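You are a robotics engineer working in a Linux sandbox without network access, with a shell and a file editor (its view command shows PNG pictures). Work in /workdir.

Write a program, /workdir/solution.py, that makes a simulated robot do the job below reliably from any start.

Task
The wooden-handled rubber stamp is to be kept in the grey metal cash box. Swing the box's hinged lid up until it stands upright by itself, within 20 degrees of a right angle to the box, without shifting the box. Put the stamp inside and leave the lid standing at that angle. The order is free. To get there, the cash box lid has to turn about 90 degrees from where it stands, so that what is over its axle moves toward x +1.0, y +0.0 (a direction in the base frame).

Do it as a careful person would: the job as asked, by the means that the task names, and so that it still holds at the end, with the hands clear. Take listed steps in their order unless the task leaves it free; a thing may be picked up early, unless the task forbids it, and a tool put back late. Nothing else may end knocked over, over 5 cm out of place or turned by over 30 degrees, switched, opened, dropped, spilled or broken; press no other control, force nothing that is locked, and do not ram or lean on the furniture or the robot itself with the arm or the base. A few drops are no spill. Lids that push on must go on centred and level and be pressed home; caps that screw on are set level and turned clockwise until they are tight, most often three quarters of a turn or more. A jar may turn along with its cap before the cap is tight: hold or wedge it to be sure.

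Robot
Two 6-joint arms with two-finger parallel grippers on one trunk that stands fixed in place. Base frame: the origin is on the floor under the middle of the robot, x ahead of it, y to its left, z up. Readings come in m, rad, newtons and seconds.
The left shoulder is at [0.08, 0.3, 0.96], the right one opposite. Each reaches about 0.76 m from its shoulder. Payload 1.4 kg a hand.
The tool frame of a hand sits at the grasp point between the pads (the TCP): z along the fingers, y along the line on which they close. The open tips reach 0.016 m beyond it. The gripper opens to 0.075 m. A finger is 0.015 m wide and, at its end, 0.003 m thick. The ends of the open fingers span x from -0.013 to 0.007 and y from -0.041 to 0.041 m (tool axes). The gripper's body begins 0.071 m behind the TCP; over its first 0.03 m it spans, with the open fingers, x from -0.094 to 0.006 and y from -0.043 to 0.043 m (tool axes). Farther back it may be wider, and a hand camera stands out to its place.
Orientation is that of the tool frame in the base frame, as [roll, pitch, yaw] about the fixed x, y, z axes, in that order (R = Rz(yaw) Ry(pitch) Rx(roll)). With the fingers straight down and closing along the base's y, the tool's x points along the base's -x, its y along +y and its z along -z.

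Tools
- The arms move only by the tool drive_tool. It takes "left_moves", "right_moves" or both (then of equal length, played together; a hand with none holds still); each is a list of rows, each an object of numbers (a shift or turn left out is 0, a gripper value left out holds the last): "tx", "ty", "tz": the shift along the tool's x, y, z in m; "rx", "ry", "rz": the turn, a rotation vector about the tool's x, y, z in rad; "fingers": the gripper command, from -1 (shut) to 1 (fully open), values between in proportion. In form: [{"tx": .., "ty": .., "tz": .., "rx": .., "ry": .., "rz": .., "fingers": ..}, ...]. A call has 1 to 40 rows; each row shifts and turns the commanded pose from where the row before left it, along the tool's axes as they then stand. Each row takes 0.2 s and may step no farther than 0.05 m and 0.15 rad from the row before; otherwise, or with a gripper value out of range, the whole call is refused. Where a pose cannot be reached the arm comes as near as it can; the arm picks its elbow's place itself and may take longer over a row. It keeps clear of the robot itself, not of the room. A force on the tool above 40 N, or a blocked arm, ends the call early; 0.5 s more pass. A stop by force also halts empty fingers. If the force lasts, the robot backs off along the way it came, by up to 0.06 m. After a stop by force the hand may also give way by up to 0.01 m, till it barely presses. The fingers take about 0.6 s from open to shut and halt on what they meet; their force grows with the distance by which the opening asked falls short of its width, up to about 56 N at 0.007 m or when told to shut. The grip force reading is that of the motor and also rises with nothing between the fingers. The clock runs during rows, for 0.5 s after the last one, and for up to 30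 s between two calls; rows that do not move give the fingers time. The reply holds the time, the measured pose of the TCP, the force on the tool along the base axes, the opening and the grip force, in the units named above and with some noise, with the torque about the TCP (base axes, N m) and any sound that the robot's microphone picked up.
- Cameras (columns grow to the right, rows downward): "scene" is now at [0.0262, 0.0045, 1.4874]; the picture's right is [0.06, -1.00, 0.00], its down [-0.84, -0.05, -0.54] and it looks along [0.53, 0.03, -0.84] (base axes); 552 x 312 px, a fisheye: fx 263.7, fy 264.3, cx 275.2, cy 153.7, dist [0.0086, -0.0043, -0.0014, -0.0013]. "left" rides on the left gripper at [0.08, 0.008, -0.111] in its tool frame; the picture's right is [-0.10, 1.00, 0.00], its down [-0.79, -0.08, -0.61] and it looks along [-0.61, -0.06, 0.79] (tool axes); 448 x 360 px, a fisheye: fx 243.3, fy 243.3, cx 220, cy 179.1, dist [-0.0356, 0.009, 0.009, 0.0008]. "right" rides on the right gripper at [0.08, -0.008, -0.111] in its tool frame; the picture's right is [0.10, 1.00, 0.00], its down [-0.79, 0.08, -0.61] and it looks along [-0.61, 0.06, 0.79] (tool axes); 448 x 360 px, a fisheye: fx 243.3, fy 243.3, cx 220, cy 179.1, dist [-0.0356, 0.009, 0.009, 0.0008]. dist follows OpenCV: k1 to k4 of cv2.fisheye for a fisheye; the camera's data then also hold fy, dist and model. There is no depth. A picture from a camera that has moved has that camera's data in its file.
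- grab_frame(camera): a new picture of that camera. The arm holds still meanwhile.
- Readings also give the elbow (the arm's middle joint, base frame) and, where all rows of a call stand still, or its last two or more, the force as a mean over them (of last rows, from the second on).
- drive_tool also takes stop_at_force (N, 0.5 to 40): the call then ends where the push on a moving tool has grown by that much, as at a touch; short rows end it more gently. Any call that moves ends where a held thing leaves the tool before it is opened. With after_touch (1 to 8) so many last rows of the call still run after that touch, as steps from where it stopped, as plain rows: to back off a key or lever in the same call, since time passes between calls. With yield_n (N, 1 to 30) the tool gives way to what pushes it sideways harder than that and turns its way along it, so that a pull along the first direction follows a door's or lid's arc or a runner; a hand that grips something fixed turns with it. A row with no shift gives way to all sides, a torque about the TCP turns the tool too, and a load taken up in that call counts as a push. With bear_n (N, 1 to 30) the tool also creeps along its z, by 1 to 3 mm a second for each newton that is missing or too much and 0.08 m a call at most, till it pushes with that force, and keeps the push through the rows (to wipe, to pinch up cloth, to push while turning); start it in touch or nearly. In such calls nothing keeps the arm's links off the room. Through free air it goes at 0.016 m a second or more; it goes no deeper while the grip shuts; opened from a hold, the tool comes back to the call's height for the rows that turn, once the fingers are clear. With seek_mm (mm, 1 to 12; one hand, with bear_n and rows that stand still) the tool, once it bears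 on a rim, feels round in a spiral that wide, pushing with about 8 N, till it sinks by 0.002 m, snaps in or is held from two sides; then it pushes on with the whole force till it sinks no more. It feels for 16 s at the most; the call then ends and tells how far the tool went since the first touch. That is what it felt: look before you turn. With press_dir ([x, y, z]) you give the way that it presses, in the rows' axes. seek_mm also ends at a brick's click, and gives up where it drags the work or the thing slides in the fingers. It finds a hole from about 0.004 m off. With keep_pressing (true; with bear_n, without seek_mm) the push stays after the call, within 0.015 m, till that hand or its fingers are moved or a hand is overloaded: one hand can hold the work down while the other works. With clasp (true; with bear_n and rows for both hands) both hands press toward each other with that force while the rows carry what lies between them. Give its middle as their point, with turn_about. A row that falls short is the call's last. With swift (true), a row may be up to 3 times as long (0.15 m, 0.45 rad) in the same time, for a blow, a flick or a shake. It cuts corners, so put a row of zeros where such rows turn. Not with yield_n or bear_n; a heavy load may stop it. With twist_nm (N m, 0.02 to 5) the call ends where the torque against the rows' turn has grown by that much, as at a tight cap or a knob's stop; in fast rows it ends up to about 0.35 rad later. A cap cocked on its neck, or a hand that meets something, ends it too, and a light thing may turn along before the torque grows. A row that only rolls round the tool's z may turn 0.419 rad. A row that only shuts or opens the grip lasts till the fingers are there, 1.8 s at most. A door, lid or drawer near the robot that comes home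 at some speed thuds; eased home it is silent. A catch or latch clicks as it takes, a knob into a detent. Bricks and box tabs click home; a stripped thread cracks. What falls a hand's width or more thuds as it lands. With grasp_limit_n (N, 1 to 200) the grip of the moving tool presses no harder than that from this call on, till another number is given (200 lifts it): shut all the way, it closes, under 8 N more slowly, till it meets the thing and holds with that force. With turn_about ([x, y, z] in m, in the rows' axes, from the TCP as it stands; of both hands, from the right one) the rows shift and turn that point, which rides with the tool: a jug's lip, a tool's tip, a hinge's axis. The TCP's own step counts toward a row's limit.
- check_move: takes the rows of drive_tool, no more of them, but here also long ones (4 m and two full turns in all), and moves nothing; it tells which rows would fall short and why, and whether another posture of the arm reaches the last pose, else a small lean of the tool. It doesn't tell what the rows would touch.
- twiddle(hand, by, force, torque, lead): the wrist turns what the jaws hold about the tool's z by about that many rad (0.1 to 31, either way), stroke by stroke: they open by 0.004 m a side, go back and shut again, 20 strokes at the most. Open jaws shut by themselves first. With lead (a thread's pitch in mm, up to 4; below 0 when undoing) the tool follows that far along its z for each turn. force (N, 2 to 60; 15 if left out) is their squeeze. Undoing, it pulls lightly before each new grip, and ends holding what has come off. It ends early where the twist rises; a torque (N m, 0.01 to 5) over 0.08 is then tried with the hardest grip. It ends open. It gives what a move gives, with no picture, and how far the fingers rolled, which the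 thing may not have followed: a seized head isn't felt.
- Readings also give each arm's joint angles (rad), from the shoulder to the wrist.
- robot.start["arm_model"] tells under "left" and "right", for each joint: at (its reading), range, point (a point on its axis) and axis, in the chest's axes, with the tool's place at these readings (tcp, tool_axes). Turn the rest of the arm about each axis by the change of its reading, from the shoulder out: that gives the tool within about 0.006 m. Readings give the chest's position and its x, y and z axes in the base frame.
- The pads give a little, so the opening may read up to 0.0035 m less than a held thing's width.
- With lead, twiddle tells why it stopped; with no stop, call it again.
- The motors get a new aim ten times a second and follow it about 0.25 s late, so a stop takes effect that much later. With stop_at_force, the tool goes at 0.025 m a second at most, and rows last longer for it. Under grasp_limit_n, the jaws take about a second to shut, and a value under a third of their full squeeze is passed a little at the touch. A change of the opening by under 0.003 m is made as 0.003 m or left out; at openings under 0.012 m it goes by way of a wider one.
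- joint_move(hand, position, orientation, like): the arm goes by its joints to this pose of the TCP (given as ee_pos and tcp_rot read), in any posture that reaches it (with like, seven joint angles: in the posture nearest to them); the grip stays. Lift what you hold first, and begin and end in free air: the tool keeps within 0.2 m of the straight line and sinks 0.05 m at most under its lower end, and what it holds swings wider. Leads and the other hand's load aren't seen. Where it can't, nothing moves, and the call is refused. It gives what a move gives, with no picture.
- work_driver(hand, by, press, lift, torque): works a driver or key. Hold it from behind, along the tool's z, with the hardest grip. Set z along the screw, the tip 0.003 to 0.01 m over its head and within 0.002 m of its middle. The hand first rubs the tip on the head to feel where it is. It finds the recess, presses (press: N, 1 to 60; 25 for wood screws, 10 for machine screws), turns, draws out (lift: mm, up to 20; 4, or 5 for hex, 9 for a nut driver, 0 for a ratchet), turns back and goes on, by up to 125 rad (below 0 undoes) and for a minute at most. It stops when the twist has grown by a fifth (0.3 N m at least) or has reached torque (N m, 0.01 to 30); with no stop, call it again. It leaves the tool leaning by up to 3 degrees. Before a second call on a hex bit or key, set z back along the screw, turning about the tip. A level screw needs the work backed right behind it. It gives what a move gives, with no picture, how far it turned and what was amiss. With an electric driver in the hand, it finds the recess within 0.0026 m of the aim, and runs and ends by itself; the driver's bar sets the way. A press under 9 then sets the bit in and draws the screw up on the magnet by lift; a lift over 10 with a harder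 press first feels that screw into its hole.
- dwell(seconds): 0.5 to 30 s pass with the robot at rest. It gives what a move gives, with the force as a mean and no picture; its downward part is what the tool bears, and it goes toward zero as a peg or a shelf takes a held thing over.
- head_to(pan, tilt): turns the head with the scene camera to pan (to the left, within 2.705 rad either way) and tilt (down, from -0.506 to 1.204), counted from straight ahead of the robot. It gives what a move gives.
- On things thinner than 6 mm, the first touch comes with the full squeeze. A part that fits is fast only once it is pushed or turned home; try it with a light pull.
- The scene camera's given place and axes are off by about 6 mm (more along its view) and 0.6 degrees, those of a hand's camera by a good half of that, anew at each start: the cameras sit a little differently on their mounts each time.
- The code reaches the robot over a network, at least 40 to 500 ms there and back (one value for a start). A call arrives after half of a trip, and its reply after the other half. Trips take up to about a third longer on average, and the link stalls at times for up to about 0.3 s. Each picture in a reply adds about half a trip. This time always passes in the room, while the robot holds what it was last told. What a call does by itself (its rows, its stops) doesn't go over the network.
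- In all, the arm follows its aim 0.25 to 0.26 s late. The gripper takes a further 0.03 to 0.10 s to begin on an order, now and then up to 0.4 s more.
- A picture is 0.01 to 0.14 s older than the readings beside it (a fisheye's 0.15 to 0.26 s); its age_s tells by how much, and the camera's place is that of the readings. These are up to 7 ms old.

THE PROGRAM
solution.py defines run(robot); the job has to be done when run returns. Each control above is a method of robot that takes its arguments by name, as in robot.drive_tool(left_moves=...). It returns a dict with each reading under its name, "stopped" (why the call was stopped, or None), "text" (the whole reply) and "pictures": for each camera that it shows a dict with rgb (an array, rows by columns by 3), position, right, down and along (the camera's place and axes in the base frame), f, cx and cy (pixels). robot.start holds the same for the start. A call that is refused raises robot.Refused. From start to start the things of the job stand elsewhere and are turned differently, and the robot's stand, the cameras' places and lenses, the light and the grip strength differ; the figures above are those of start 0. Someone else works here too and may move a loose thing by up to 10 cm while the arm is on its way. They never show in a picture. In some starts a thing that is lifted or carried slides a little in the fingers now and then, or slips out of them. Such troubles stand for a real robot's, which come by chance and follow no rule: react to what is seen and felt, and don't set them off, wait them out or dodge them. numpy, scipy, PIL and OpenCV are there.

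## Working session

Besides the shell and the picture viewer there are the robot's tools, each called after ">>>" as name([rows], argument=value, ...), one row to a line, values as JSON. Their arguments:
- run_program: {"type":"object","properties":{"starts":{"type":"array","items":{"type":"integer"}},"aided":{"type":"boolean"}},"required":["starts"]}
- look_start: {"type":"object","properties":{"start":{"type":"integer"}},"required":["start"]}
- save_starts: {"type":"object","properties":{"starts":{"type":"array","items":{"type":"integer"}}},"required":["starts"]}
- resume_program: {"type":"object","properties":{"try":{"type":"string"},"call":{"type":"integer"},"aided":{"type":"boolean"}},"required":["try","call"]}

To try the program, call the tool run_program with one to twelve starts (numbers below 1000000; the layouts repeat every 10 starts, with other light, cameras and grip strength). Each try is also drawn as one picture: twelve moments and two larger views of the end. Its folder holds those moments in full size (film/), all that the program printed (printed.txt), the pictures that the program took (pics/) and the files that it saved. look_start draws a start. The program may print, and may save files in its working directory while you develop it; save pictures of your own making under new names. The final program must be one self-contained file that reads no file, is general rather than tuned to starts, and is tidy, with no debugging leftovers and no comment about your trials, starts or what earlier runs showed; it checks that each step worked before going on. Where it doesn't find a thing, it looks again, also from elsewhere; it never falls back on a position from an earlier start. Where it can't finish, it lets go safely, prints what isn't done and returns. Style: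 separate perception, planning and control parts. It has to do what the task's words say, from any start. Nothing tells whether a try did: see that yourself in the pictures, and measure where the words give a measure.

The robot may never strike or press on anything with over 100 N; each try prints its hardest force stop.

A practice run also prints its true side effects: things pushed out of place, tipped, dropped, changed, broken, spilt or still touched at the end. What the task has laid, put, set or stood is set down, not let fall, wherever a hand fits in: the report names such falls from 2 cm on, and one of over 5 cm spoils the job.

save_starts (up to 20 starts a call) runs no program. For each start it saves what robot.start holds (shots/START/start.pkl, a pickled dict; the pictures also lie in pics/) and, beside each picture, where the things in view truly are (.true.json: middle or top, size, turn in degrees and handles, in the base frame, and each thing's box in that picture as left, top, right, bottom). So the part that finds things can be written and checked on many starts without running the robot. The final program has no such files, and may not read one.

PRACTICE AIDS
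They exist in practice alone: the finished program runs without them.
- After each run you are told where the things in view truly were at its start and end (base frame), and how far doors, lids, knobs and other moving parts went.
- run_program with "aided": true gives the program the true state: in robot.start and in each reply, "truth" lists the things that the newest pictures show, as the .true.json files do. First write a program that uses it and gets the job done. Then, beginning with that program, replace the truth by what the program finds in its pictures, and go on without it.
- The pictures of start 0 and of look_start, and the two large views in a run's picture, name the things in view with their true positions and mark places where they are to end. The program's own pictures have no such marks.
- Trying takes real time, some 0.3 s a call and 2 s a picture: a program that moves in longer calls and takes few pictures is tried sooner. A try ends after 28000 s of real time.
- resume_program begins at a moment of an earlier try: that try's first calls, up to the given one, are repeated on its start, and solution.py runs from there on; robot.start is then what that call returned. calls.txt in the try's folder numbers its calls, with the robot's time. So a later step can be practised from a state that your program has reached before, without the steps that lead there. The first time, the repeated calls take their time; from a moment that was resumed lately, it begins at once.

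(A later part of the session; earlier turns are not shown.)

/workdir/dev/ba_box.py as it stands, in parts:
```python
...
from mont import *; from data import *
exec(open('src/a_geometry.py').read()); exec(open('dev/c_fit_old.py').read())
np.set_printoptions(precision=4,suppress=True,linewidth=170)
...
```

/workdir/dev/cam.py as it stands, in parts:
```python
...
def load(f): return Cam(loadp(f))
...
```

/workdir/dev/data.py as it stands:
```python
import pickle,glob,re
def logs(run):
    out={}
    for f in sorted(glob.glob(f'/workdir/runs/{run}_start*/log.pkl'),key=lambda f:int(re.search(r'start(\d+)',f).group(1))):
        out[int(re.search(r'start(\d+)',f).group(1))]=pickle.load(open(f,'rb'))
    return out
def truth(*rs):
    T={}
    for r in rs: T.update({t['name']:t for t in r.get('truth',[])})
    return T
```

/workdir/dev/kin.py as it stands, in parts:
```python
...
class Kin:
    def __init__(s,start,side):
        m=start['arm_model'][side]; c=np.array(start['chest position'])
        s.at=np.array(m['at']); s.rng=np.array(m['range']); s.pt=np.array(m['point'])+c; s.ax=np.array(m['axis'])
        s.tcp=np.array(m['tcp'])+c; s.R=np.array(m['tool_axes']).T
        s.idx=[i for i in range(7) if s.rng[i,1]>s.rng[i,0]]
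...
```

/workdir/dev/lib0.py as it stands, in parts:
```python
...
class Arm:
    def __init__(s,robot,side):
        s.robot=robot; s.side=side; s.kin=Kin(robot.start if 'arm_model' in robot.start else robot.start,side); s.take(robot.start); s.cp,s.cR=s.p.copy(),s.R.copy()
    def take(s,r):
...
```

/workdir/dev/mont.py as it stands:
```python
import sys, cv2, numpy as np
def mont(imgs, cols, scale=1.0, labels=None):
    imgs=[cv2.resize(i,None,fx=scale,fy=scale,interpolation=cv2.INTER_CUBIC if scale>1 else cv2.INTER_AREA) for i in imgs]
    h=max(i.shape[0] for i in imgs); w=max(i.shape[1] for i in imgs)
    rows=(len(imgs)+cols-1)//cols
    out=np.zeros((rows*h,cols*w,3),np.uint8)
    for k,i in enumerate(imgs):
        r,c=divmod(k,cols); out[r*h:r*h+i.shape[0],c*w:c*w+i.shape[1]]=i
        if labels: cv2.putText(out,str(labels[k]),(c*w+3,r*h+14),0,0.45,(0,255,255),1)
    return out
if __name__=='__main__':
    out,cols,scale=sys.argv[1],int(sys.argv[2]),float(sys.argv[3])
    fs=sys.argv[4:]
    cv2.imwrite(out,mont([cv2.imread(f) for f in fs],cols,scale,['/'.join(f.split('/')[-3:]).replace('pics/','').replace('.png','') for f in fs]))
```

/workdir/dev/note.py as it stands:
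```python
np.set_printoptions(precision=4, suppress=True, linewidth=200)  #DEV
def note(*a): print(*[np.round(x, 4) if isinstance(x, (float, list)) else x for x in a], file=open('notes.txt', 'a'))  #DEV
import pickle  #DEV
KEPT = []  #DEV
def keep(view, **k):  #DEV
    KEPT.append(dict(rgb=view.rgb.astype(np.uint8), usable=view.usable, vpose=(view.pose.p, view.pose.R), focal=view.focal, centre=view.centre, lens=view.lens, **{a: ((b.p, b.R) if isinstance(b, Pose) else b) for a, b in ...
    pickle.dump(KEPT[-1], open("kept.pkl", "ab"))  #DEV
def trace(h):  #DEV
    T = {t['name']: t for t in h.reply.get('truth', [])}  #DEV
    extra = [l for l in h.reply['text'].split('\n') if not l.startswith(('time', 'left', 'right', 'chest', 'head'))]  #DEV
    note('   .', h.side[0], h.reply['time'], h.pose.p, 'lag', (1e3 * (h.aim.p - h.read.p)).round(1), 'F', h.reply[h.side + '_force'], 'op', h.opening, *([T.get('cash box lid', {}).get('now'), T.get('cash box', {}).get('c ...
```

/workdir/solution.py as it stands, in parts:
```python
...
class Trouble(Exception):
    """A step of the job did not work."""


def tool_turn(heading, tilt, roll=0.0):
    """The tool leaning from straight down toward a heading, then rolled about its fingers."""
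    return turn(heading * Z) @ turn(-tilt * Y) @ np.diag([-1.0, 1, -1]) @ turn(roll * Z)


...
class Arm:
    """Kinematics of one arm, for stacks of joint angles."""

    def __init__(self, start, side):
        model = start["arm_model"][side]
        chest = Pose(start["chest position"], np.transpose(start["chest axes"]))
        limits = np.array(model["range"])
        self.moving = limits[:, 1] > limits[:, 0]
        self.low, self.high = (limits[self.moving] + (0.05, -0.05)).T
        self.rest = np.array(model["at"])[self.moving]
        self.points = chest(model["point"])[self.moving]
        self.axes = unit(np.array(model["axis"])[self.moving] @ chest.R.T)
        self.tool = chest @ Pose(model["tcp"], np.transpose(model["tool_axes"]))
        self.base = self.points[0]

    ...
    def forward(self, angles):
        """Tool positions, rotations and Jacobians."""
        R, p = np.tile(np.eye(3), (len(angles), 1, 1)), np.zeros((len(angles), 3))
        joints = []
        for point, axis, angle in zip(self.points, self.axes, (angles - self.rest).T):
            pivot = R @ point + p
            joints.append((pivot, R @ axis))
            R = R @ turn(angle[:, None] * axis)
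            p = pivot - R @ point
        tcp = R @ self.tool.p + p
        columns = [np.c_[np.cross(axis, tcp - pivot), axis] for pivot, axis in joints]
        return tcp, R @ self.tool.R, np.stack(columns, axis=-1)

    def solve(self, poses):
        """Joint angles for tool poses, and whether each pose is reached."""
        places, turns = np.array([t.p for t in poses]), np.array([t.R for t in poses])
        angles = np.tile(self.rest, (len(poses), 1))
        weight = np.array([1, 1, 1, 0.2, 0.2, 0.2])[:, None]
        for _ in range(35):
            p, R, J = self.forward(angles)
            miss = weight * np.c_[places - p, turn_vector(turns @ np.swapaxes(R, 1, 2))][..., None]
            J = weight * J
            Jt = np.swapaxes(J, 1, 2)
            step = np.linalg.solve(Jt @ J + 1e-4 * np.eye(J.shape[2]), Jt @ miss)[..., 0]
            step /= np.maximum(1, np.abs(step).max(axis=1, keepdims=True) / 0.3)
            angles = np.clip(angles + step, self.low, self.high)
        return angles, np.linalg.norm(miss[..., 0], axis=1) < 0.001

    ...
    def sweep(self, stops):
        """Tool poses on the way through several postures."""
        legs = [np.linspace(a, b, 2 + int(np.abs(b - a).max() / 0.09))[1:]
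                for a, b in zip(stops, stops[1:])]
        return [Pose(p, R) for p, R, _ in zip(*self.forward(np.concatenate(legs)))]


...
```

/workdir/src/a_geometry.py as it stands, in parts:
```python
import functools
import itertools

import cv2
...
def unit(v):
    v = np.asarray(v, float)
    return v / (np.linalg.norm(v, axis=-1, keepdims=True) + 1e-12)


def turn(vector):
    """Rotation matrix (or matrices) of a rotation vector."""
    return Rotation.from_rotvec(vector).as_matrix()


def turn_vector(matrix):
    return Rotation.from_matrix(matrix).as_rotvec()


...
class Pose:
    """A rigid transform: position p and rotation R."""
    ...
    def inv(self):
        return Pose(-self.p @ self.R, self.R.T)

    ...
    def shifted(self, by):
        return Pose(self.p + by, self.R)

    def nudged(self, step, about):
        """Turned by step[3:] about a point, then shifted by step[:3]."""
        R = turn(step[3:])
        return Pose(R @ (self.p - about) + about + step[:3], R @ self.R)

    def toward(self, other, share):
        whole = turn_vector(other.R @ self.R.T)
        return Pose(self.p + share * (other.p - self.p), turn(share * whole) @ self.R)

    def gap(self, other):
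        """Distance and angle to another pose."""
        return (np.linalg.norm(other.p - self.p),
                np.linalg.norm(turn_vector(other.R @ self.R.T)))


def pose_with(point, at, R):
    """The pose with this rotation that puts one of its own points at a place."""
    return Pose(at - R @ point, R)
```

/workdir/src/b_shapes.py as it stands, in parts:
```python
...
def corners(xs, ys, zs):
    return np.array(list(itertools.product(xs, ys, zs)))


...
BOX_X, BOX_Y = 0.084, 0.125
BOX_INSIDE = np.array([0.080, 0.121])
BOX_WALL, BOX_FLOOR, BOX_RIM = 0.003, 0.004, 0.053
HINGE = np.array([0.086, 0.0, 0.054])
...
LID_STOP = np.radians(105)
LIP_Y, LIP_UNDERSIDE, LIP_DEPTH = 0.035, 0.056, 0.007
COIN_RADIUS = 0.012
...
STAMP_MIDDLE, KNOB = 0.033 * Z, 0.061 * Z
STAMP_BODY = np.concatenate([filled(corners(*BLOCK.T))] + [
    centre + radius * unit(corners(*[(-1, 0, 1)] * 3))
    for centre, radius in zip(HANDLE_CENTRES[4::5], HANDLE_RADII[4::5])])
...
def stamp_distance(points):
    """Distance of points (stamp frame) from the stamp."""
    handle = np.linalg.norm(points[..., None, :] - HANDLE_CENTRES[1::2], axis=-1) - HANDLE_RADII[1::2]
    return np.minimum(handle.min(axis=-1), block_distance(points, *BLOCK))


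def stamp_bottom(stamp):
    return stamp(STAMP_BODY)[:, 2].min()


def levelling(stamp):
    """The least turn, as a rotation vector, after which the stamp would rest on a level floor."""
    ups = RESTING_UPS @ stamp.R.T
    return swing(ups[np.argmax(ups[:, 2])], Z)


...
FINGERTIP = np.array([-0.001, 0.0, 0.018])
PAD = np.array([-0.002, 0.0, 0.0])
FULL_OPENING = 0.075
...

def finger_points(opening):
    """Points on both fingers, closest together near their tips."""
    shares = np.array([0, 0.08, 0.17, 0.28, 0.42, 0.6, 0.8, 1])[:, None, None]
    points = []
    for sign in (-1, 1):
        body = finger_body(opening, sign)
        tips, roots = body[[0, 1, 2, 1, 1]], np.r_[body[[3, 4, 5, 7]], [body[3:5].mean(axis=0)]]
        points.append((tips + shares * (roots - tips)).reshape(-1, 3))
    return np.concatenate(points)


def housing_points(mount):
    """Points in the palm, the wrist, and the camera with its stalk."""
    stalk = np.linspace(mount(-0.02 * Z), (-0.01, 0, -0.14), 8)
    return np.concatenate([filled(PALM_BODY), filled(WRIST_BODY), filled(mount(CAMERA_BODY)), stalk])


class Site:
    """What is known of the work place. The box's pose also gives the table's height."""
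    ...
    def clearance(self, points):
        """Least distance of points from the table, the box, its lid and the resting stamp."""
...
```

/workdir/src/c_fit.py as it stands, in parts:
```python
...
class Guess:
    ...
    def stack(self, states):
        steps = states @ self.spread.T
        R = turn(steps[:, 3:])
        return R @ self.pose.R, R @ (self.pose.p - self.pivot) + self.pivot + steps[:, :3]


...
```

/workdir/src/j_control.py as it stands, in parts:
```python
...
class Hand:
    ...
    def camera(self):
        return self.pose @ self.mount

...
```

```bash
cd /workdir && cat > src/f_plan.py <<'E'
# =============================================================================
# Planning: reach and ways through free air
# =============================================================================

class Trouble(Exception):
    """A step of the job did not work."""


def tool_turn(heading, tilt, roll=0.0):
    """The tool leaning from straight down toward a heading, then rolled about its fingers."""
    return turn(heading * Z) @ turn(-tilt * Y) @ np.diag([-1.0, 1, -1]) @ turn(roll * Z)


def placed(poses, points):
    return np.array([pose(points) for pose in poses])


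class Arm:
    """Kinematics of one arm, for stacks of joint angles.

    `drift` and `twist` tell how far the true tool lies from where the motors read it.
    """

    def __init__(self, start, side):
        model = start["arm_model"][side]
        chest = Pose(start["chest position"], np.transpose(start["chest axes"]))
        limits = np.array(model["range"])
        moving = limits[:, 1] > limits[:, 0]
        self.low, self.high = (limits[moving] + (0.05, -0.05)).T
        self.rest = np.array(model["at"])[moving]
        self.points = chest(model["point"])[moving]
        self.axes = unit(np.array(model["axis"])[moving] @ chest.R.T)
        self.tool = chest @ Pose(model["tcp"], np.transpose(model["tool_axes"]))
        self.base = self.points[0]
        self.outward = np.sign(self.base[1])
        self.drift, self.twist = np.zeros(3), np.eye(3)

    def heading_to(self, point):
        return np.arctan2(point[1] - self.base[1], point[0] - self.base[0])

    def ahead(self, point):
        return unit((point - self.base) * (1, 1, 0))

    def parking(self, table_height):
        """A pose off to the side, where the hand hides nothing from the head's camera."""
        place = (self.base[0] + 0.24, self.base[1] + self.outward * 0.02, table_height + 0.22)
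        return Pose(place, tool_turn(self.outward * 0.1, 0.35))

    def forward(self, angles):
        """Tool positions, rotations and Jacobians."""
        R, p = np.tile(np.eye(3), (len(angles), 1, 1)), np.zeros((len(angles), 3))
        joints = []
        for point, axis, angle in zip(self.points, self.axes, (angles - self.rest).T):
            pivot = R @ point + p
            joints.append((pivot, R @ axis))
            R = R @ turn(angle[:, None] * axis)
            p = pivot - R @ point
        tcp = R @ self.tool.p + p
        columns = [np.c_[np.cross(axis, tcp - pivot), axis] for pivot, axis in joints]
        return tcp + self.drift, R @ self.tool.R @ self.twist, np.stack(columns, axis=-1)

    def solve(self, poses):
        """Joint angles for tool poses, and whether each pose is reached."""
        places, turns = np.array([t.p for t in poses]), np.array([t.R for t in poses])
        angles = np.tile(self.rest, (len(poses), 1))
        weight = np.array([1, 1, 1, 0.2, 0.2, 0.2])[:, None]
        for _ in range(35):
            p, R, J = self.forward(angles)
            miss = weight * np.c_[places - p, turn_vector(turns @ np.swapaxes(R, 1, 2))][..., None]
            J = weight * J
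            Jt = np.swapaxes(J, 1, 2)
            step = np.linalg.solve(Jt @ J + 1e-4 * np.eye(J.shape[2]), Jt @ miss)[..., 0]
            step /= np.maximum(1, np.abs(step).max(axis=1, keepdims=True) / 0.3)
            angles = np.clip(angles + step, self.low, self.high)
        return angles, np.linalg.norm(miss[..., 0], axis=1) < 0.001

    def reaches(self, poses):
        return self.solve(poses)[1]

    def sweep(self, stops):
        """Tool poses on the way through several postures."""
        legs = [np.linspace(a, b, 2 + int(np.abs(b - a).max() / 0.06))[1:]
                for a, b in zip(stops, stops[1:])]
        return [Pose(p, R) for p, R, _ in zip(*self.forward(np.concatenate(legs)))]


def plan_route(arm, site, body, start, goal, margin=0.03):
    """Tool poses from start to goal that keep a body (tool frame) clear of the site."""
    def aside(pose, up, back):
        return pose.shifted(up * Z - back * arm.ahead(pose.p))

    ends = site.clearance(placed([start, goal], body)) - 0.004
    detours = [(0, 0), (0, 0.05), (0.025, 0), (0.04, 0.04), (0.08, 0), (0.08, 0.1), (0.14, 0.03),
               (0.02, 0.12)]
    for first, last in sorted(itertools.product(detours, detours), key=np.sum):
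        stops, reached = arm.solve([start, aside(start, *first), aside(goal, *last), goal])
        if not reached[1:].all():
            continue
        route = arm.sweep(stops)
        gone = np.array([[pose.gap(end)[0] for end in (start, goal)] for pose in route])
        needed = np.minimum(margin, (ends + 0.08 * gone).min(axis=1))
        if np.all(site.clearance(placed(route, body)) >= needed):
            note("route", first, last, len(route))  #DEV
            return route
    raise Trouble("there is no clear way for the hand")


E
cat > src/g_planlid.py <<'E'
# =============================================================================
# Planning: the lid
# =============================================================================

class LidPlan:
    """Tool poses for lifting the lid by its lip with the lower of the two open fingers.

    The hand lies on its side with its camera outward; the finger works beside the lock.
    """

    START_RADIUS, END_RADIUS = HINGE[0] + BOX_X, 0.145
    END_ANGLE = np.radians(97)

    def __init__(self, arm, box):
        self.box, self.outward = box, arm.outward
        self.tip = FINGERTIP - self.outward * FULL_OPENING / 2 * Y
        self.lane = -self.outward * 0.021
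        for tilt, swivel in itertools.product((74, 71, 68, 64, 60), (8, 0, 16, -10)):
            self.tilt, self.swivel = np.radians([tilt, swivel])
            arc = [self.on_arc(angle) for angle in np.linspace(0, self.END_ANGLE + 0.1, 6)]
            if arm.reaches([self.before_wall(0.03, 0.036), self.before_wall(0, 0.04)] + arc).all():
                return
        raise Trouble("the lid is out of reach")

    def pose(self, place, tilt, swivel):
        R = tool_turn(self.outward * swivel, tilt, self.outward * np.pi / 2)
        return self.box @ pose_with(self.tip, np.asarray(place), R)

    def lookouts(self):
        """Poses from which the hand's camera sees the whole shut box."""
        return [self.pose((-BOX_X - gap, self.outward * side, height), *np.radians([tilt, 12]))
                for gap, side, height, tilt in
                [(0.07, 0, 0.125, 58), (0.08, 0.02, 0.165, 48), (0.05, -0.02, 0.19, 40)]]

    def before_wall(self, gap, height):
        return self.pose((-BOX_X - gap, self.lane, height), self.tilt, self.swivel)

    def on_arc(self, angle, least_radius=0.0):
        """The finger at an angle about the hinge: under the lip at first, later inside the lid."""
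        radius = np.interp(angle, np.radians([35, 65]), [self.START_RADIUS, self.END_RADIUS])
        spoke = max(radius, least_radius) * np.array([-np.cos(angle), 0, np.sin(angle)])
        tilt = np.interp(angle, np.radians([10, 70]), [self.tilt, np.radians(82)])
        swivel = np.interp(angle, np.radians([45, 90]), [self.swivel, np.radians(-5)])
        return self.pose(HINGE + spoke + self.lane * Y, tilt, swivel)

    def tip_place(self, tool):
        """The fingertip in the box frame."""
        return self.box.inv(tool(self.tip))

    def tip_angle(self, tool):
        x, _, z = self.tip_place(tool) - HINGE
        return np.arctan2(z, -x)

    def next_step(self, tool, deeper):
        """Where the finger goes next: up the wall to the lip, then round the hinge.

        While the soft wrist takes up the lid's weight it draws the finger back, so those steps
        lean toward the wall.
        """
        place, angle = self.tip_place(tool), self.tip_angle(tool)
        if angle < np.radians(2.5):
            loaded = place[2] > LIP_UNDERSIDE - 0.003
            return self.before_wall(-0.0013 - deeper if loaded else 0.0005, place[2] + 0.006)
        radius = np.linalg.norm((place - HINGE)[::2])
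        return self.on_arc(min(angle + np.radians(7), self.END_ANGLE), radius - 0.006)


E
cat > src/h_planstamp.py <<'E'
# =============================================================================
# Planning: taking the stamp and setting it down
# =============================================================================

def shortfall(room, ample, least):
    """A cost: 0 where the room is ample, 1 where it is just enough, infinite below that."""
    return np.where(room < least, np.inf, (np.maximum(ample - room, 0) / (ample - least)) ** 2)


class Grip(typing.NamedTuple):
    """A way to hold the stamp: one of its points, of some width, at a point between the pads."""

    hold: np.ndarray
    width: float
    pad: np.ndarray
    R: np.ndarray
    tilt: float
    drawback: float

    def tool(self, stamp, back=0.0):
        return pose_with(self.pad + back * Z, stamp(self.hold), self.R)

    def standoff(self, stamp):
        return self.tool(stamp, 0.06).shifted(0.02 * Z)


def stamp_holds():
    """Point, width, closing direction and drawback of each place where the stamp can be held."""
    for around, slant in itertools.product(np.radians(np.arange(0, 360, 12)), (0, -0.4, 0.4)):
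        yield KNOB, 0.031, turn(around * Z) @ turn(slant * Y) @ X, 3 * abs(slant)
    for end, sign in itertools.product((-1, 1), (-1, 1)):
        yield np.array([end * 0.023, 0, 0.01]), 0.0205, sign * Z, 0.5
        yield np.array([end * 0.018, 0, 0.01]), 0.031, sign * Y, 0.5


def possible_grips(stamp):
    for hold, width, closing, drawback in stamp_holds():
        closing = stamp.R @ closing
        if abs(closing[2]) > 0.7:
            continue
        across = unit(np.cross(closing, -Z))
        steepest = np.stack([across, closing, np.cross(across, closing)], axis=1)
        for tilt, depth in itertools.product(np.arange(-60, 66, 5), (0, 0.005, 0.01)):
            R = steepest @ turn(-np.radians(tilt) * Y)
            yield Grip(hold, width, PAD + depth * Z, R, tilt,
                       drawback + 70 * depth + 0.5 * np.radians(tilt - 40) ** 2)


class StampPlan:
    """Chooses how one hand takes the stamp, and where in the box it sets it down."""

    def __init__(self, arm, site, mount):
        self.arm, self.site = arm, site
        housing = housing_points(mount)
        self.housing = np.concatenate([housing, housing[::3] - 0.03 * Z])

    def lookouts(self):
        """Poses from which the hand's camera sees the open box."""
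        poses = []
        for x, side, height, tilt in [(-0.08, 0.15, 0.19, 38), (-0.04, 0.08, 0.16, 45),
                                      (-0.1, 0.2, 0.2, 25)]:
            place = self.site.box((x, self.arm.outward * side, height))
            poses.append(Pose(place, tool_turn(self.arm.heading_to(self.site.box.p), np.radians(tilt))))
        return poses

    def strain(self, tools, width):
        """The cost of each tool pose in room, reach and posture, and the opening to use there."""
        angles, reached = self.arm.solve([t.shifted(0.01 * self.arm.ahead(t.p)) for t in tools])
        wrist = (angles - (self.arm.low + self.arm.high) / 2)[:, -2:]
        cost = np.where(reached, wrist ** 2 @ (0.5, 0.25), np.inf)
        opening = np.zeros(len(tools))
        for i in np.flatnonzero(reached):
            cost[i] += shortfall(self.site.clearance(tools[i](self.housing)), 0.025, 0.006)
            if np.isfinite(cost[i]):
                tightness, opening[i] = self.best_opening(tools[i], width[i])
                cost[i] += tightness
        return cost, opening

    def best_opening(self, tool, width):
        options = []
        for play, drawback in ((0.036, 0), (0.026, 0.15), (0.018, 0.4)):
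            room = self.site.clearance(tool(finger_points(width + play)))
            options.append((shortfall(room, 0.012, 0.003) + drawback, width + play))
        return min(options)

    def grip(self):
        """Cost, grip and opening of the best way to take the stamp that also gets it into the box."""
        stamp = self.site.stamp
        grips = list(possible_grips(stamp))
        cost, opening = self.strain([g.tool(stamp) for g in grips], [g.width for g in grips])
        cost += [g.drawback for g in grips]
        emptied = copy.copy(self)
        emptied.site = copy.copy(self.site)
        emptied.site.stamp = None
        best, tried = (np.inf, None, None), set()
        for i in np.argsort(cost):
            if cost[i] >= best[0] or len(tried) > 12:
                break
            if (grips[i].tilt, grips[i].width) in tried:
                continue
            tried.add((grips[i].tilt, grips[i].width))
            total = cost[i] + emptied.set_down(grips[i].tool(stamp), stamp, grips[i].width)[0]
            if total < best[0]:
                best = total, grips[i], opening[i]
        return best

    def spots(self, R):
        """Places on the box's floor for the stamp with this rotation, and what each one costs."""
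        box = self.site.box
        body = STAMP_BODY @ R.T @ box.R
        low, high = body.min(axis=0), body.max(axis=0)
        middles = corners(np.arange(-0.06, 0.061, 0.004), np.arange(-0.1, 0.101, 0.004), [0])
        spots = middles - (low + high) / 2 * (1, 1, 0) + (BOX_FLOOR - low[2]) * Z
        from_walls = (BOX_INSIDE - (np.abs(middles) + (high - low) / 2)[:, :2]).min(axis=1)
        coins = (self.site.coins - spots[:, None]) @ box.R.T @ R
        from_coins = stamp_distance(coins).min(axis=1, initial=1) - COIN_RADIUS
        on_coins = np.minimum(np.maximum(1 - from_coins / 0.012, 0) ** 2, 2)
        return box(spots), 2 * shortfall(from_walls, 0.018, 0.005) + 1.5 * on_coins

    def set_down(self, tool, stamp, width):
        """Cost, tool pose and opening for letting go, for a stamp that is held like this."""
        held = tool.inv @ stamp
        level = levelling(stamp)
        lean = np.linalg.norm(level)
        swept = self.arm.heading_to(self.site.box.p) - self.arm.heading_to(tool.p)
        tools, costs = [], []
        for share, yaw in itertools.product((1, 0.6, 0.3, 0) if lean > 0.06 else (1,),
                                            np.radians(np.arange(-60, 61, 12))):
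            R = turn((swept + yaw) * Z) @ turn(share * level) @ stamp.R
            spots, cost = self.spots(R)
            cost += 25 * ((1 - share) * lean) ** 2 + 5 * np.linalg.norm(spots - stamp.p, axis=1)
            for _ in range(8):
                i = np.argmin(cost)
                tools.append(Pose(spots[i], R) @ held.inv)
                costs.append(cost[i])
                cost[np.linalg.norm(spots - spots[i], axis=1) < 0.02] = np.inf
        strain, opening = self.strain(tools, [width] * len(tools))
        i = np.argmin(strain + costs)
        return strain[i] + costs[i], tools[i], opening[i]

    def over_rim(self, tool, held):
        """The tool raised or lowered so that the held stamp just clears the box's rim."""
        height = self.site.box.p[2] + BOX_RIM + 0.022
        return tool.shifted((height - stamp_bottom(tool @ held)) * Z)


E
python - <<'E'
s=open('src/a_geometry.py').read()
s=s.replace("import functools\nimport itertools\n","import copy\nimport functools\nimport itertools\nimport typing\n")
open('src/a_geometry.py','w').write(s)
s=open('src/b_shapes.py').read()
s=s.replace("def finger_points(opening):","@functools.lru_cache(maxsize=32)\ndef finger_points(opening):")
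open('src/b_shapes.py','w').write(s)
E
cat > dev/tplan.py <<'E'
exec(open('/workdir/dev/env.py').read())
note=lambda *a: None
MOUNT={'right':Pose((0.08,-0.008,-0.111),Rotation.from_matrix(np.array([[.1,1,0],[-.79,.08,-.61],[-.61,.06,.79]]).T).as_matrix()),'left':Pose((0.08,0.008,-0.111),Rotation.from_matrix(np.array([[-.1,1,0],[-.79,-.08,-.61],[-.61,-.06,.79]]).T).as_matrix())}
def mk(s):
    st=pickle.load(open(f'/workdir/shots/{s}/start.pkl','rb')); T={}
    for f in glob.glob(f'/workdir/shots/{s}/pics/*.true.json'): T.update({t['name']:t for t in json.load(open(f))['things']})
    site=Site(); site.box=Pose((*T['cash box']['centre'][:2],.76)); site.lid=LID_STOP; site.coins=np.array([(-.02,.05,.004),(.01,.015,.004),(-.025,-.03,.004),(.015,-.06,.004)])
    site.stamp=Pose((*T['rubber stamp']['centre'][:2],.76),turn(np.radians(T['rubber stamp']['yaw'])*Z)); return st,site
def test(st,site,side='right'):
    arm=Arm(st,side); P=StampPlan(arm,site,MOUNT[side]); t=time.time(); c,g,op=P.grip(); t=time.time()-t
    if g is None: return None
    stamp=site.stamp; tool=g.tool(stamp); held=tool.inv@stamp
    body=np.r_[finger_points(.075),housing_points(MOUNT[side])]
    try:
        r0=plan_route(arm,site,body,P.lookouts()[0],g.standoff(stamp))
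        site.stamp=None; c2,put,op2=P.set_down(tool,stamp,g.width); loc=site.box.inv@put@held
        r=plan_route(arm,site,np.r_[finger_points(.03),housing_points(MOUNT[side]),held(STAMP_BODY)],P.over_rim(tool,held),P.over_rim(put,held))
    except Trouble as e: return 'NOROUTE '+str(site.stamp is None)
    finally: site.stamp=stamp
    hd=np.degrees(np.arctan2(-g.R[0,1],g.R[1,1])-arm.heading_to(tool.p))
    return f"c {c:.2f} ({c2:.2f}) hold {(g.hold*1e3).round()} tilt {g.tilt} head {hd:.0f} dep {g.pad[2]} op {op:.3f}/{op2:.3f} spot {(loc.p[:2]*1e3).round()} yaw {np.degrees(loc.yaw):.0f} turn {np.degrees(tool.gap(put)[1]):.0f} top {max(stamp_bottom(p@held) for p in r)-.76:.3f} look {arm.reaches(P.lookouts()).astype(int)} {t:.1f}s"
if __name__=='__main__':
    for s in range(10): print(s,test(*mk(s)))
E
python dev/tplan.py
```

```text
0 c 1.44 (1.43) hold [ 0.  0. 61.] tilt 45 head -1 dep 0.0 op 0.067/0.057 spot [-28. -76.] yaw -31 turn 3 top 0.100 look [1 1 1] 3.0s
1 c 1.59 (1.59) hold [ 0.  0. 61.] tilt 40 head 4 dep 0.0 op 0.067/0.067 spot [-32. -84.] yaw 14 turn 39 top 0.115 look [1 1 1] 3.9s
2 NOROUTE True
3 c 1.99 (1.95) hold [ 0.  0. 61.] tilt 55 head -5 dep 0.0 op 0.067/0.067 spot [-36. -68.] yaw 5 turn 14 top 0.100 look [1 1 1] 2.9s
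4 c 1.37 (1.36) hold [ 0.  0. 61.] tilt 35 head 3 dep 0.0 op 0.067/0.067 spot [-32. -76.] yaw 142 turn 37 top 0.115 look [1 1 1] 3.1s
5 NOROUTE True
6 c 1.61 (1.60) hold [ 0.  0. 61.] tilt 45 head 2 dep 0.0 op 0.067/0.067 spot [-32. -72.] yaw -41 turn 38 top 0.100 look [1 1 1] 3.0s
7 c 1.62 (1.62) hold [ 0.  0. 61.] tilt 40 head 2 dep 0.0 op 0.067/0.067 spot [-32. -80.] yaw -159 turn 24 top 0.100 look [1 1 1] 3.6s
8 c 1.07 (1.06) hold [ 0.  0. 61.] tilt 35 head -4 dep 0.0 op 0.067/0.057 spot [-28. -76.] yaw 146 turn 8 top 0.100 look [1 1 1] 4.6s
9 c 1.38 (1.33) hold [ 0.  0. 61.] tilt 55 head 5 dep 0.0 op 0.067/0.067 spot [-28. -76.] yaw -34 turn 44 top 0.115 look [1 1 1] 3.2s
```

```bash
cd /workdir && cat > /tmp/t.py <<'E'
__name__='x'; exec(open('/workdir/dev/tplan.py').read())
for s in (2,5):
    st,site=mk(s); side='right'; arm=Arm(st,side); P=StampPlan(arm,site,MOUNT[side]); c,g,op=P.grip(); stamp=site.stamp; tool=g.tool(stamp); held=tool.inv@stamp
    site.stamp=None; c2,put,op2=P.set_down(tool,stamp,g.width); print(c,c2,g.tilt,site.box.inv(put.p)); print(*arm.solve([tool,P.over_rim(tool,held),P.over_rim(put,held),put]))
    body=np.r_[finger_points(.03),housing_points(MOUNT[side]),held(STAMP_BODY)]
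    print(site.clearance(placed([P.over_rim(tool,held).toward(P.over_rim(put,held),x) for x in np.linspace(0,1,9)],body)))
E
python /tmp/t.py
```

```text
1.3974511903816473 1.3972123556592508 40 [ 0.0266 -0.0206  0.0637]
[[ 0.3579  0.6812  1.6848  0.0776  1.5541 -0.02  ]
 [ 0.3579  0.5601  1.5589  0.3246  1.5541 -0.02  ]
 [ 0.7873  1.2945  0.2164  0.9559  1.8152  0.3002]
 [ 0.7875  1.2251  0.6317  0.6243  1.8161  0.3028]] [ True  True False  True]
[0.075  0.075  0.0619 0.0345 0.019  0.019  0.0243 0.0268 0.0293]
1.3133187989645567 1.308020431695976 45 [-0.0324 -0.0733  0.0636]
[[ 0.4123  1.2079  0.7344  0.415   1.6155  0.0447]
 [ 0.4123  1.2394  0.373   0.7449  1.6155  0.0447]
 [ 0.5483  1.2941  0.2405  0.952   1.0869 -0.5514]
 [ 0.5481  1.2265  0.6544  0.6162  1.0857 -0.5554]] [ True  True False  True]
[0.0382 0.0269 0.0193 0.0192 0.019  0.019  0.019  0.0195 0.0257]
```

```bash
cd /workdir && python - <<'E'
s=open('src/h_planstamp.py').read()
s=s.replace('''        angles, reached = self.arm.solve([t.shifted(0.01 * self.arm.ahead(t.p)) for t in tools])
        wrist = (angles - (self.arm.low + self.arm.high) / 2)[:, -2:]
        cost = np.where(reached, wrist ** 2 @ (0.5, 0.25), np.inf)
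''','''        farther = [tool.shifted(0.01 * self.arm.ahead(tool.p)) for tool in tools]
        angles, reached = self.arm.solve(farther)
        lifts_straight = self.arm.reaches([tool.shifted(0.08 * Z) for tool in farther])
        wrist = (angles - (self.arm.low + self.arm.high) / 2)[:, -2:]
        cost = np.where(reached, wrist ** 2 @ (0.5, 0.25) + 0.8 * ~lifts_straight, np.inf)
''')
old=s[s.index('    def over_rim'):]
s=s.replace(old,'''    def over_rim(self, tool, held):
        """The tool raised until the held stamp clears the rim, leaning out if the reach needs it."""
        middle, axis = (tool @ held)(STAMP_MIDDLE), np.cross(self.arm.ahead(tool.p), Z)
        height = self.site.box.p[2] + BOX_RIM + 0.022
        for lean in np.radians(np.arange(0, 25, 3)):
            pose = tool.nudged(np.r_[0, 0, 0, lean * axis], middle)
            pose = pose.shifted((height - stamp_bottom(pose @ held)) * Z)
            if self.arm.reaches([pose.shifted(0.005 * (Z + self.arm.ahead(pose.p)))])[0]:
                return pose
        raise Trouble("the arm cannot lift the stamp over the rim there")


''')
open('src/h_planstamp.py','w').write(s)
E
sed -i 's/P.over_rim(put,held))/P.over_rim(put,held),0.017)/' dev/tplan.py; python dev/tplan.py
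```

```text
0 c 1.47 (1.45) hold [ 0.  0. 61.] tilt 50 head -1 dep 0.0 op 0.067/0.057 spot [-28. -76.] yaw -31 turn 3 top 0.075 look [1 1 1] 4.1s
1 c 1.60 (1.60) hold [ 0.  0. 61.] tilt 45 head 4 dep 0.0 op 0.067/0.067 spot [-32. -84.] yaw 14 turn 39 top 0.075 look [1 1 1] 4.5s
2 c 1.57 (1.57) hold [ 0.  0. 61.] tilt 35 head 1 dep 0.0 op 0.067/0.067 spot [-32. -80.] yaw -151 turn 25 top 0.075 look [1 1 1] 5.8s
3 c 1.99 (1.95) hold [ 0.  0. 61.] tilt 55 head -5 dep 0.0 op 0.067/0.067 spot [-36. -68.] yaw 5 turn 14 top 0.100 look [1 1 1] 4.7s
4 c 1.37 (1.37) hold [ 0.  0. 61.] tilt 40 head 3 dep 0.0 op 0.067/0.067 spot [-32. -76.] yaw 142 turn 37 top 0.075 look [1 1 1] 5.9s
5 c 1.37 (1.35) hold [ 0.  0. 61.] tilt 50 head -3 dep 0.0 op 0.067/0.067 spot [-32. -72.] yaw 139 turn 53 top 0.100 look [1 1 1] 5.1s
6 c 1.62 (1.61) hold [ 0.  0. 61.] tilt 50 head 2 dep 0.0 op 0.067/0.067 spot [-32. -72.] yaw -41 turn 38 top 0.076 look [1 1 1] 4.6s
7 c 1.64 (1.63) hold [ 0.  0. 61.] tilt 45 head 2 dep 0.0 op 0.067/0.057 spot [-32. -80.] yaw -159 turn 24 top 0.076 look [1 1 1] 5.1s
8 c 1.07 (1.06) hold [ 0.  0. 61.] tilt 35 head -4 dep 0.0 op 0.067/0.057 spot [-28. -76.] yaw 146 turn 8 top 0.075 look [1 1 1] 5.7s
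9 c 1.38 (1.33) hold [ 0.  0. 61.] tilt 55 head 5 dep 0.0 op 0.067/0.067 spot [-28. -76.] yaw -34 turn 44 top 0.100 look [1 1 1] 4.4s
```

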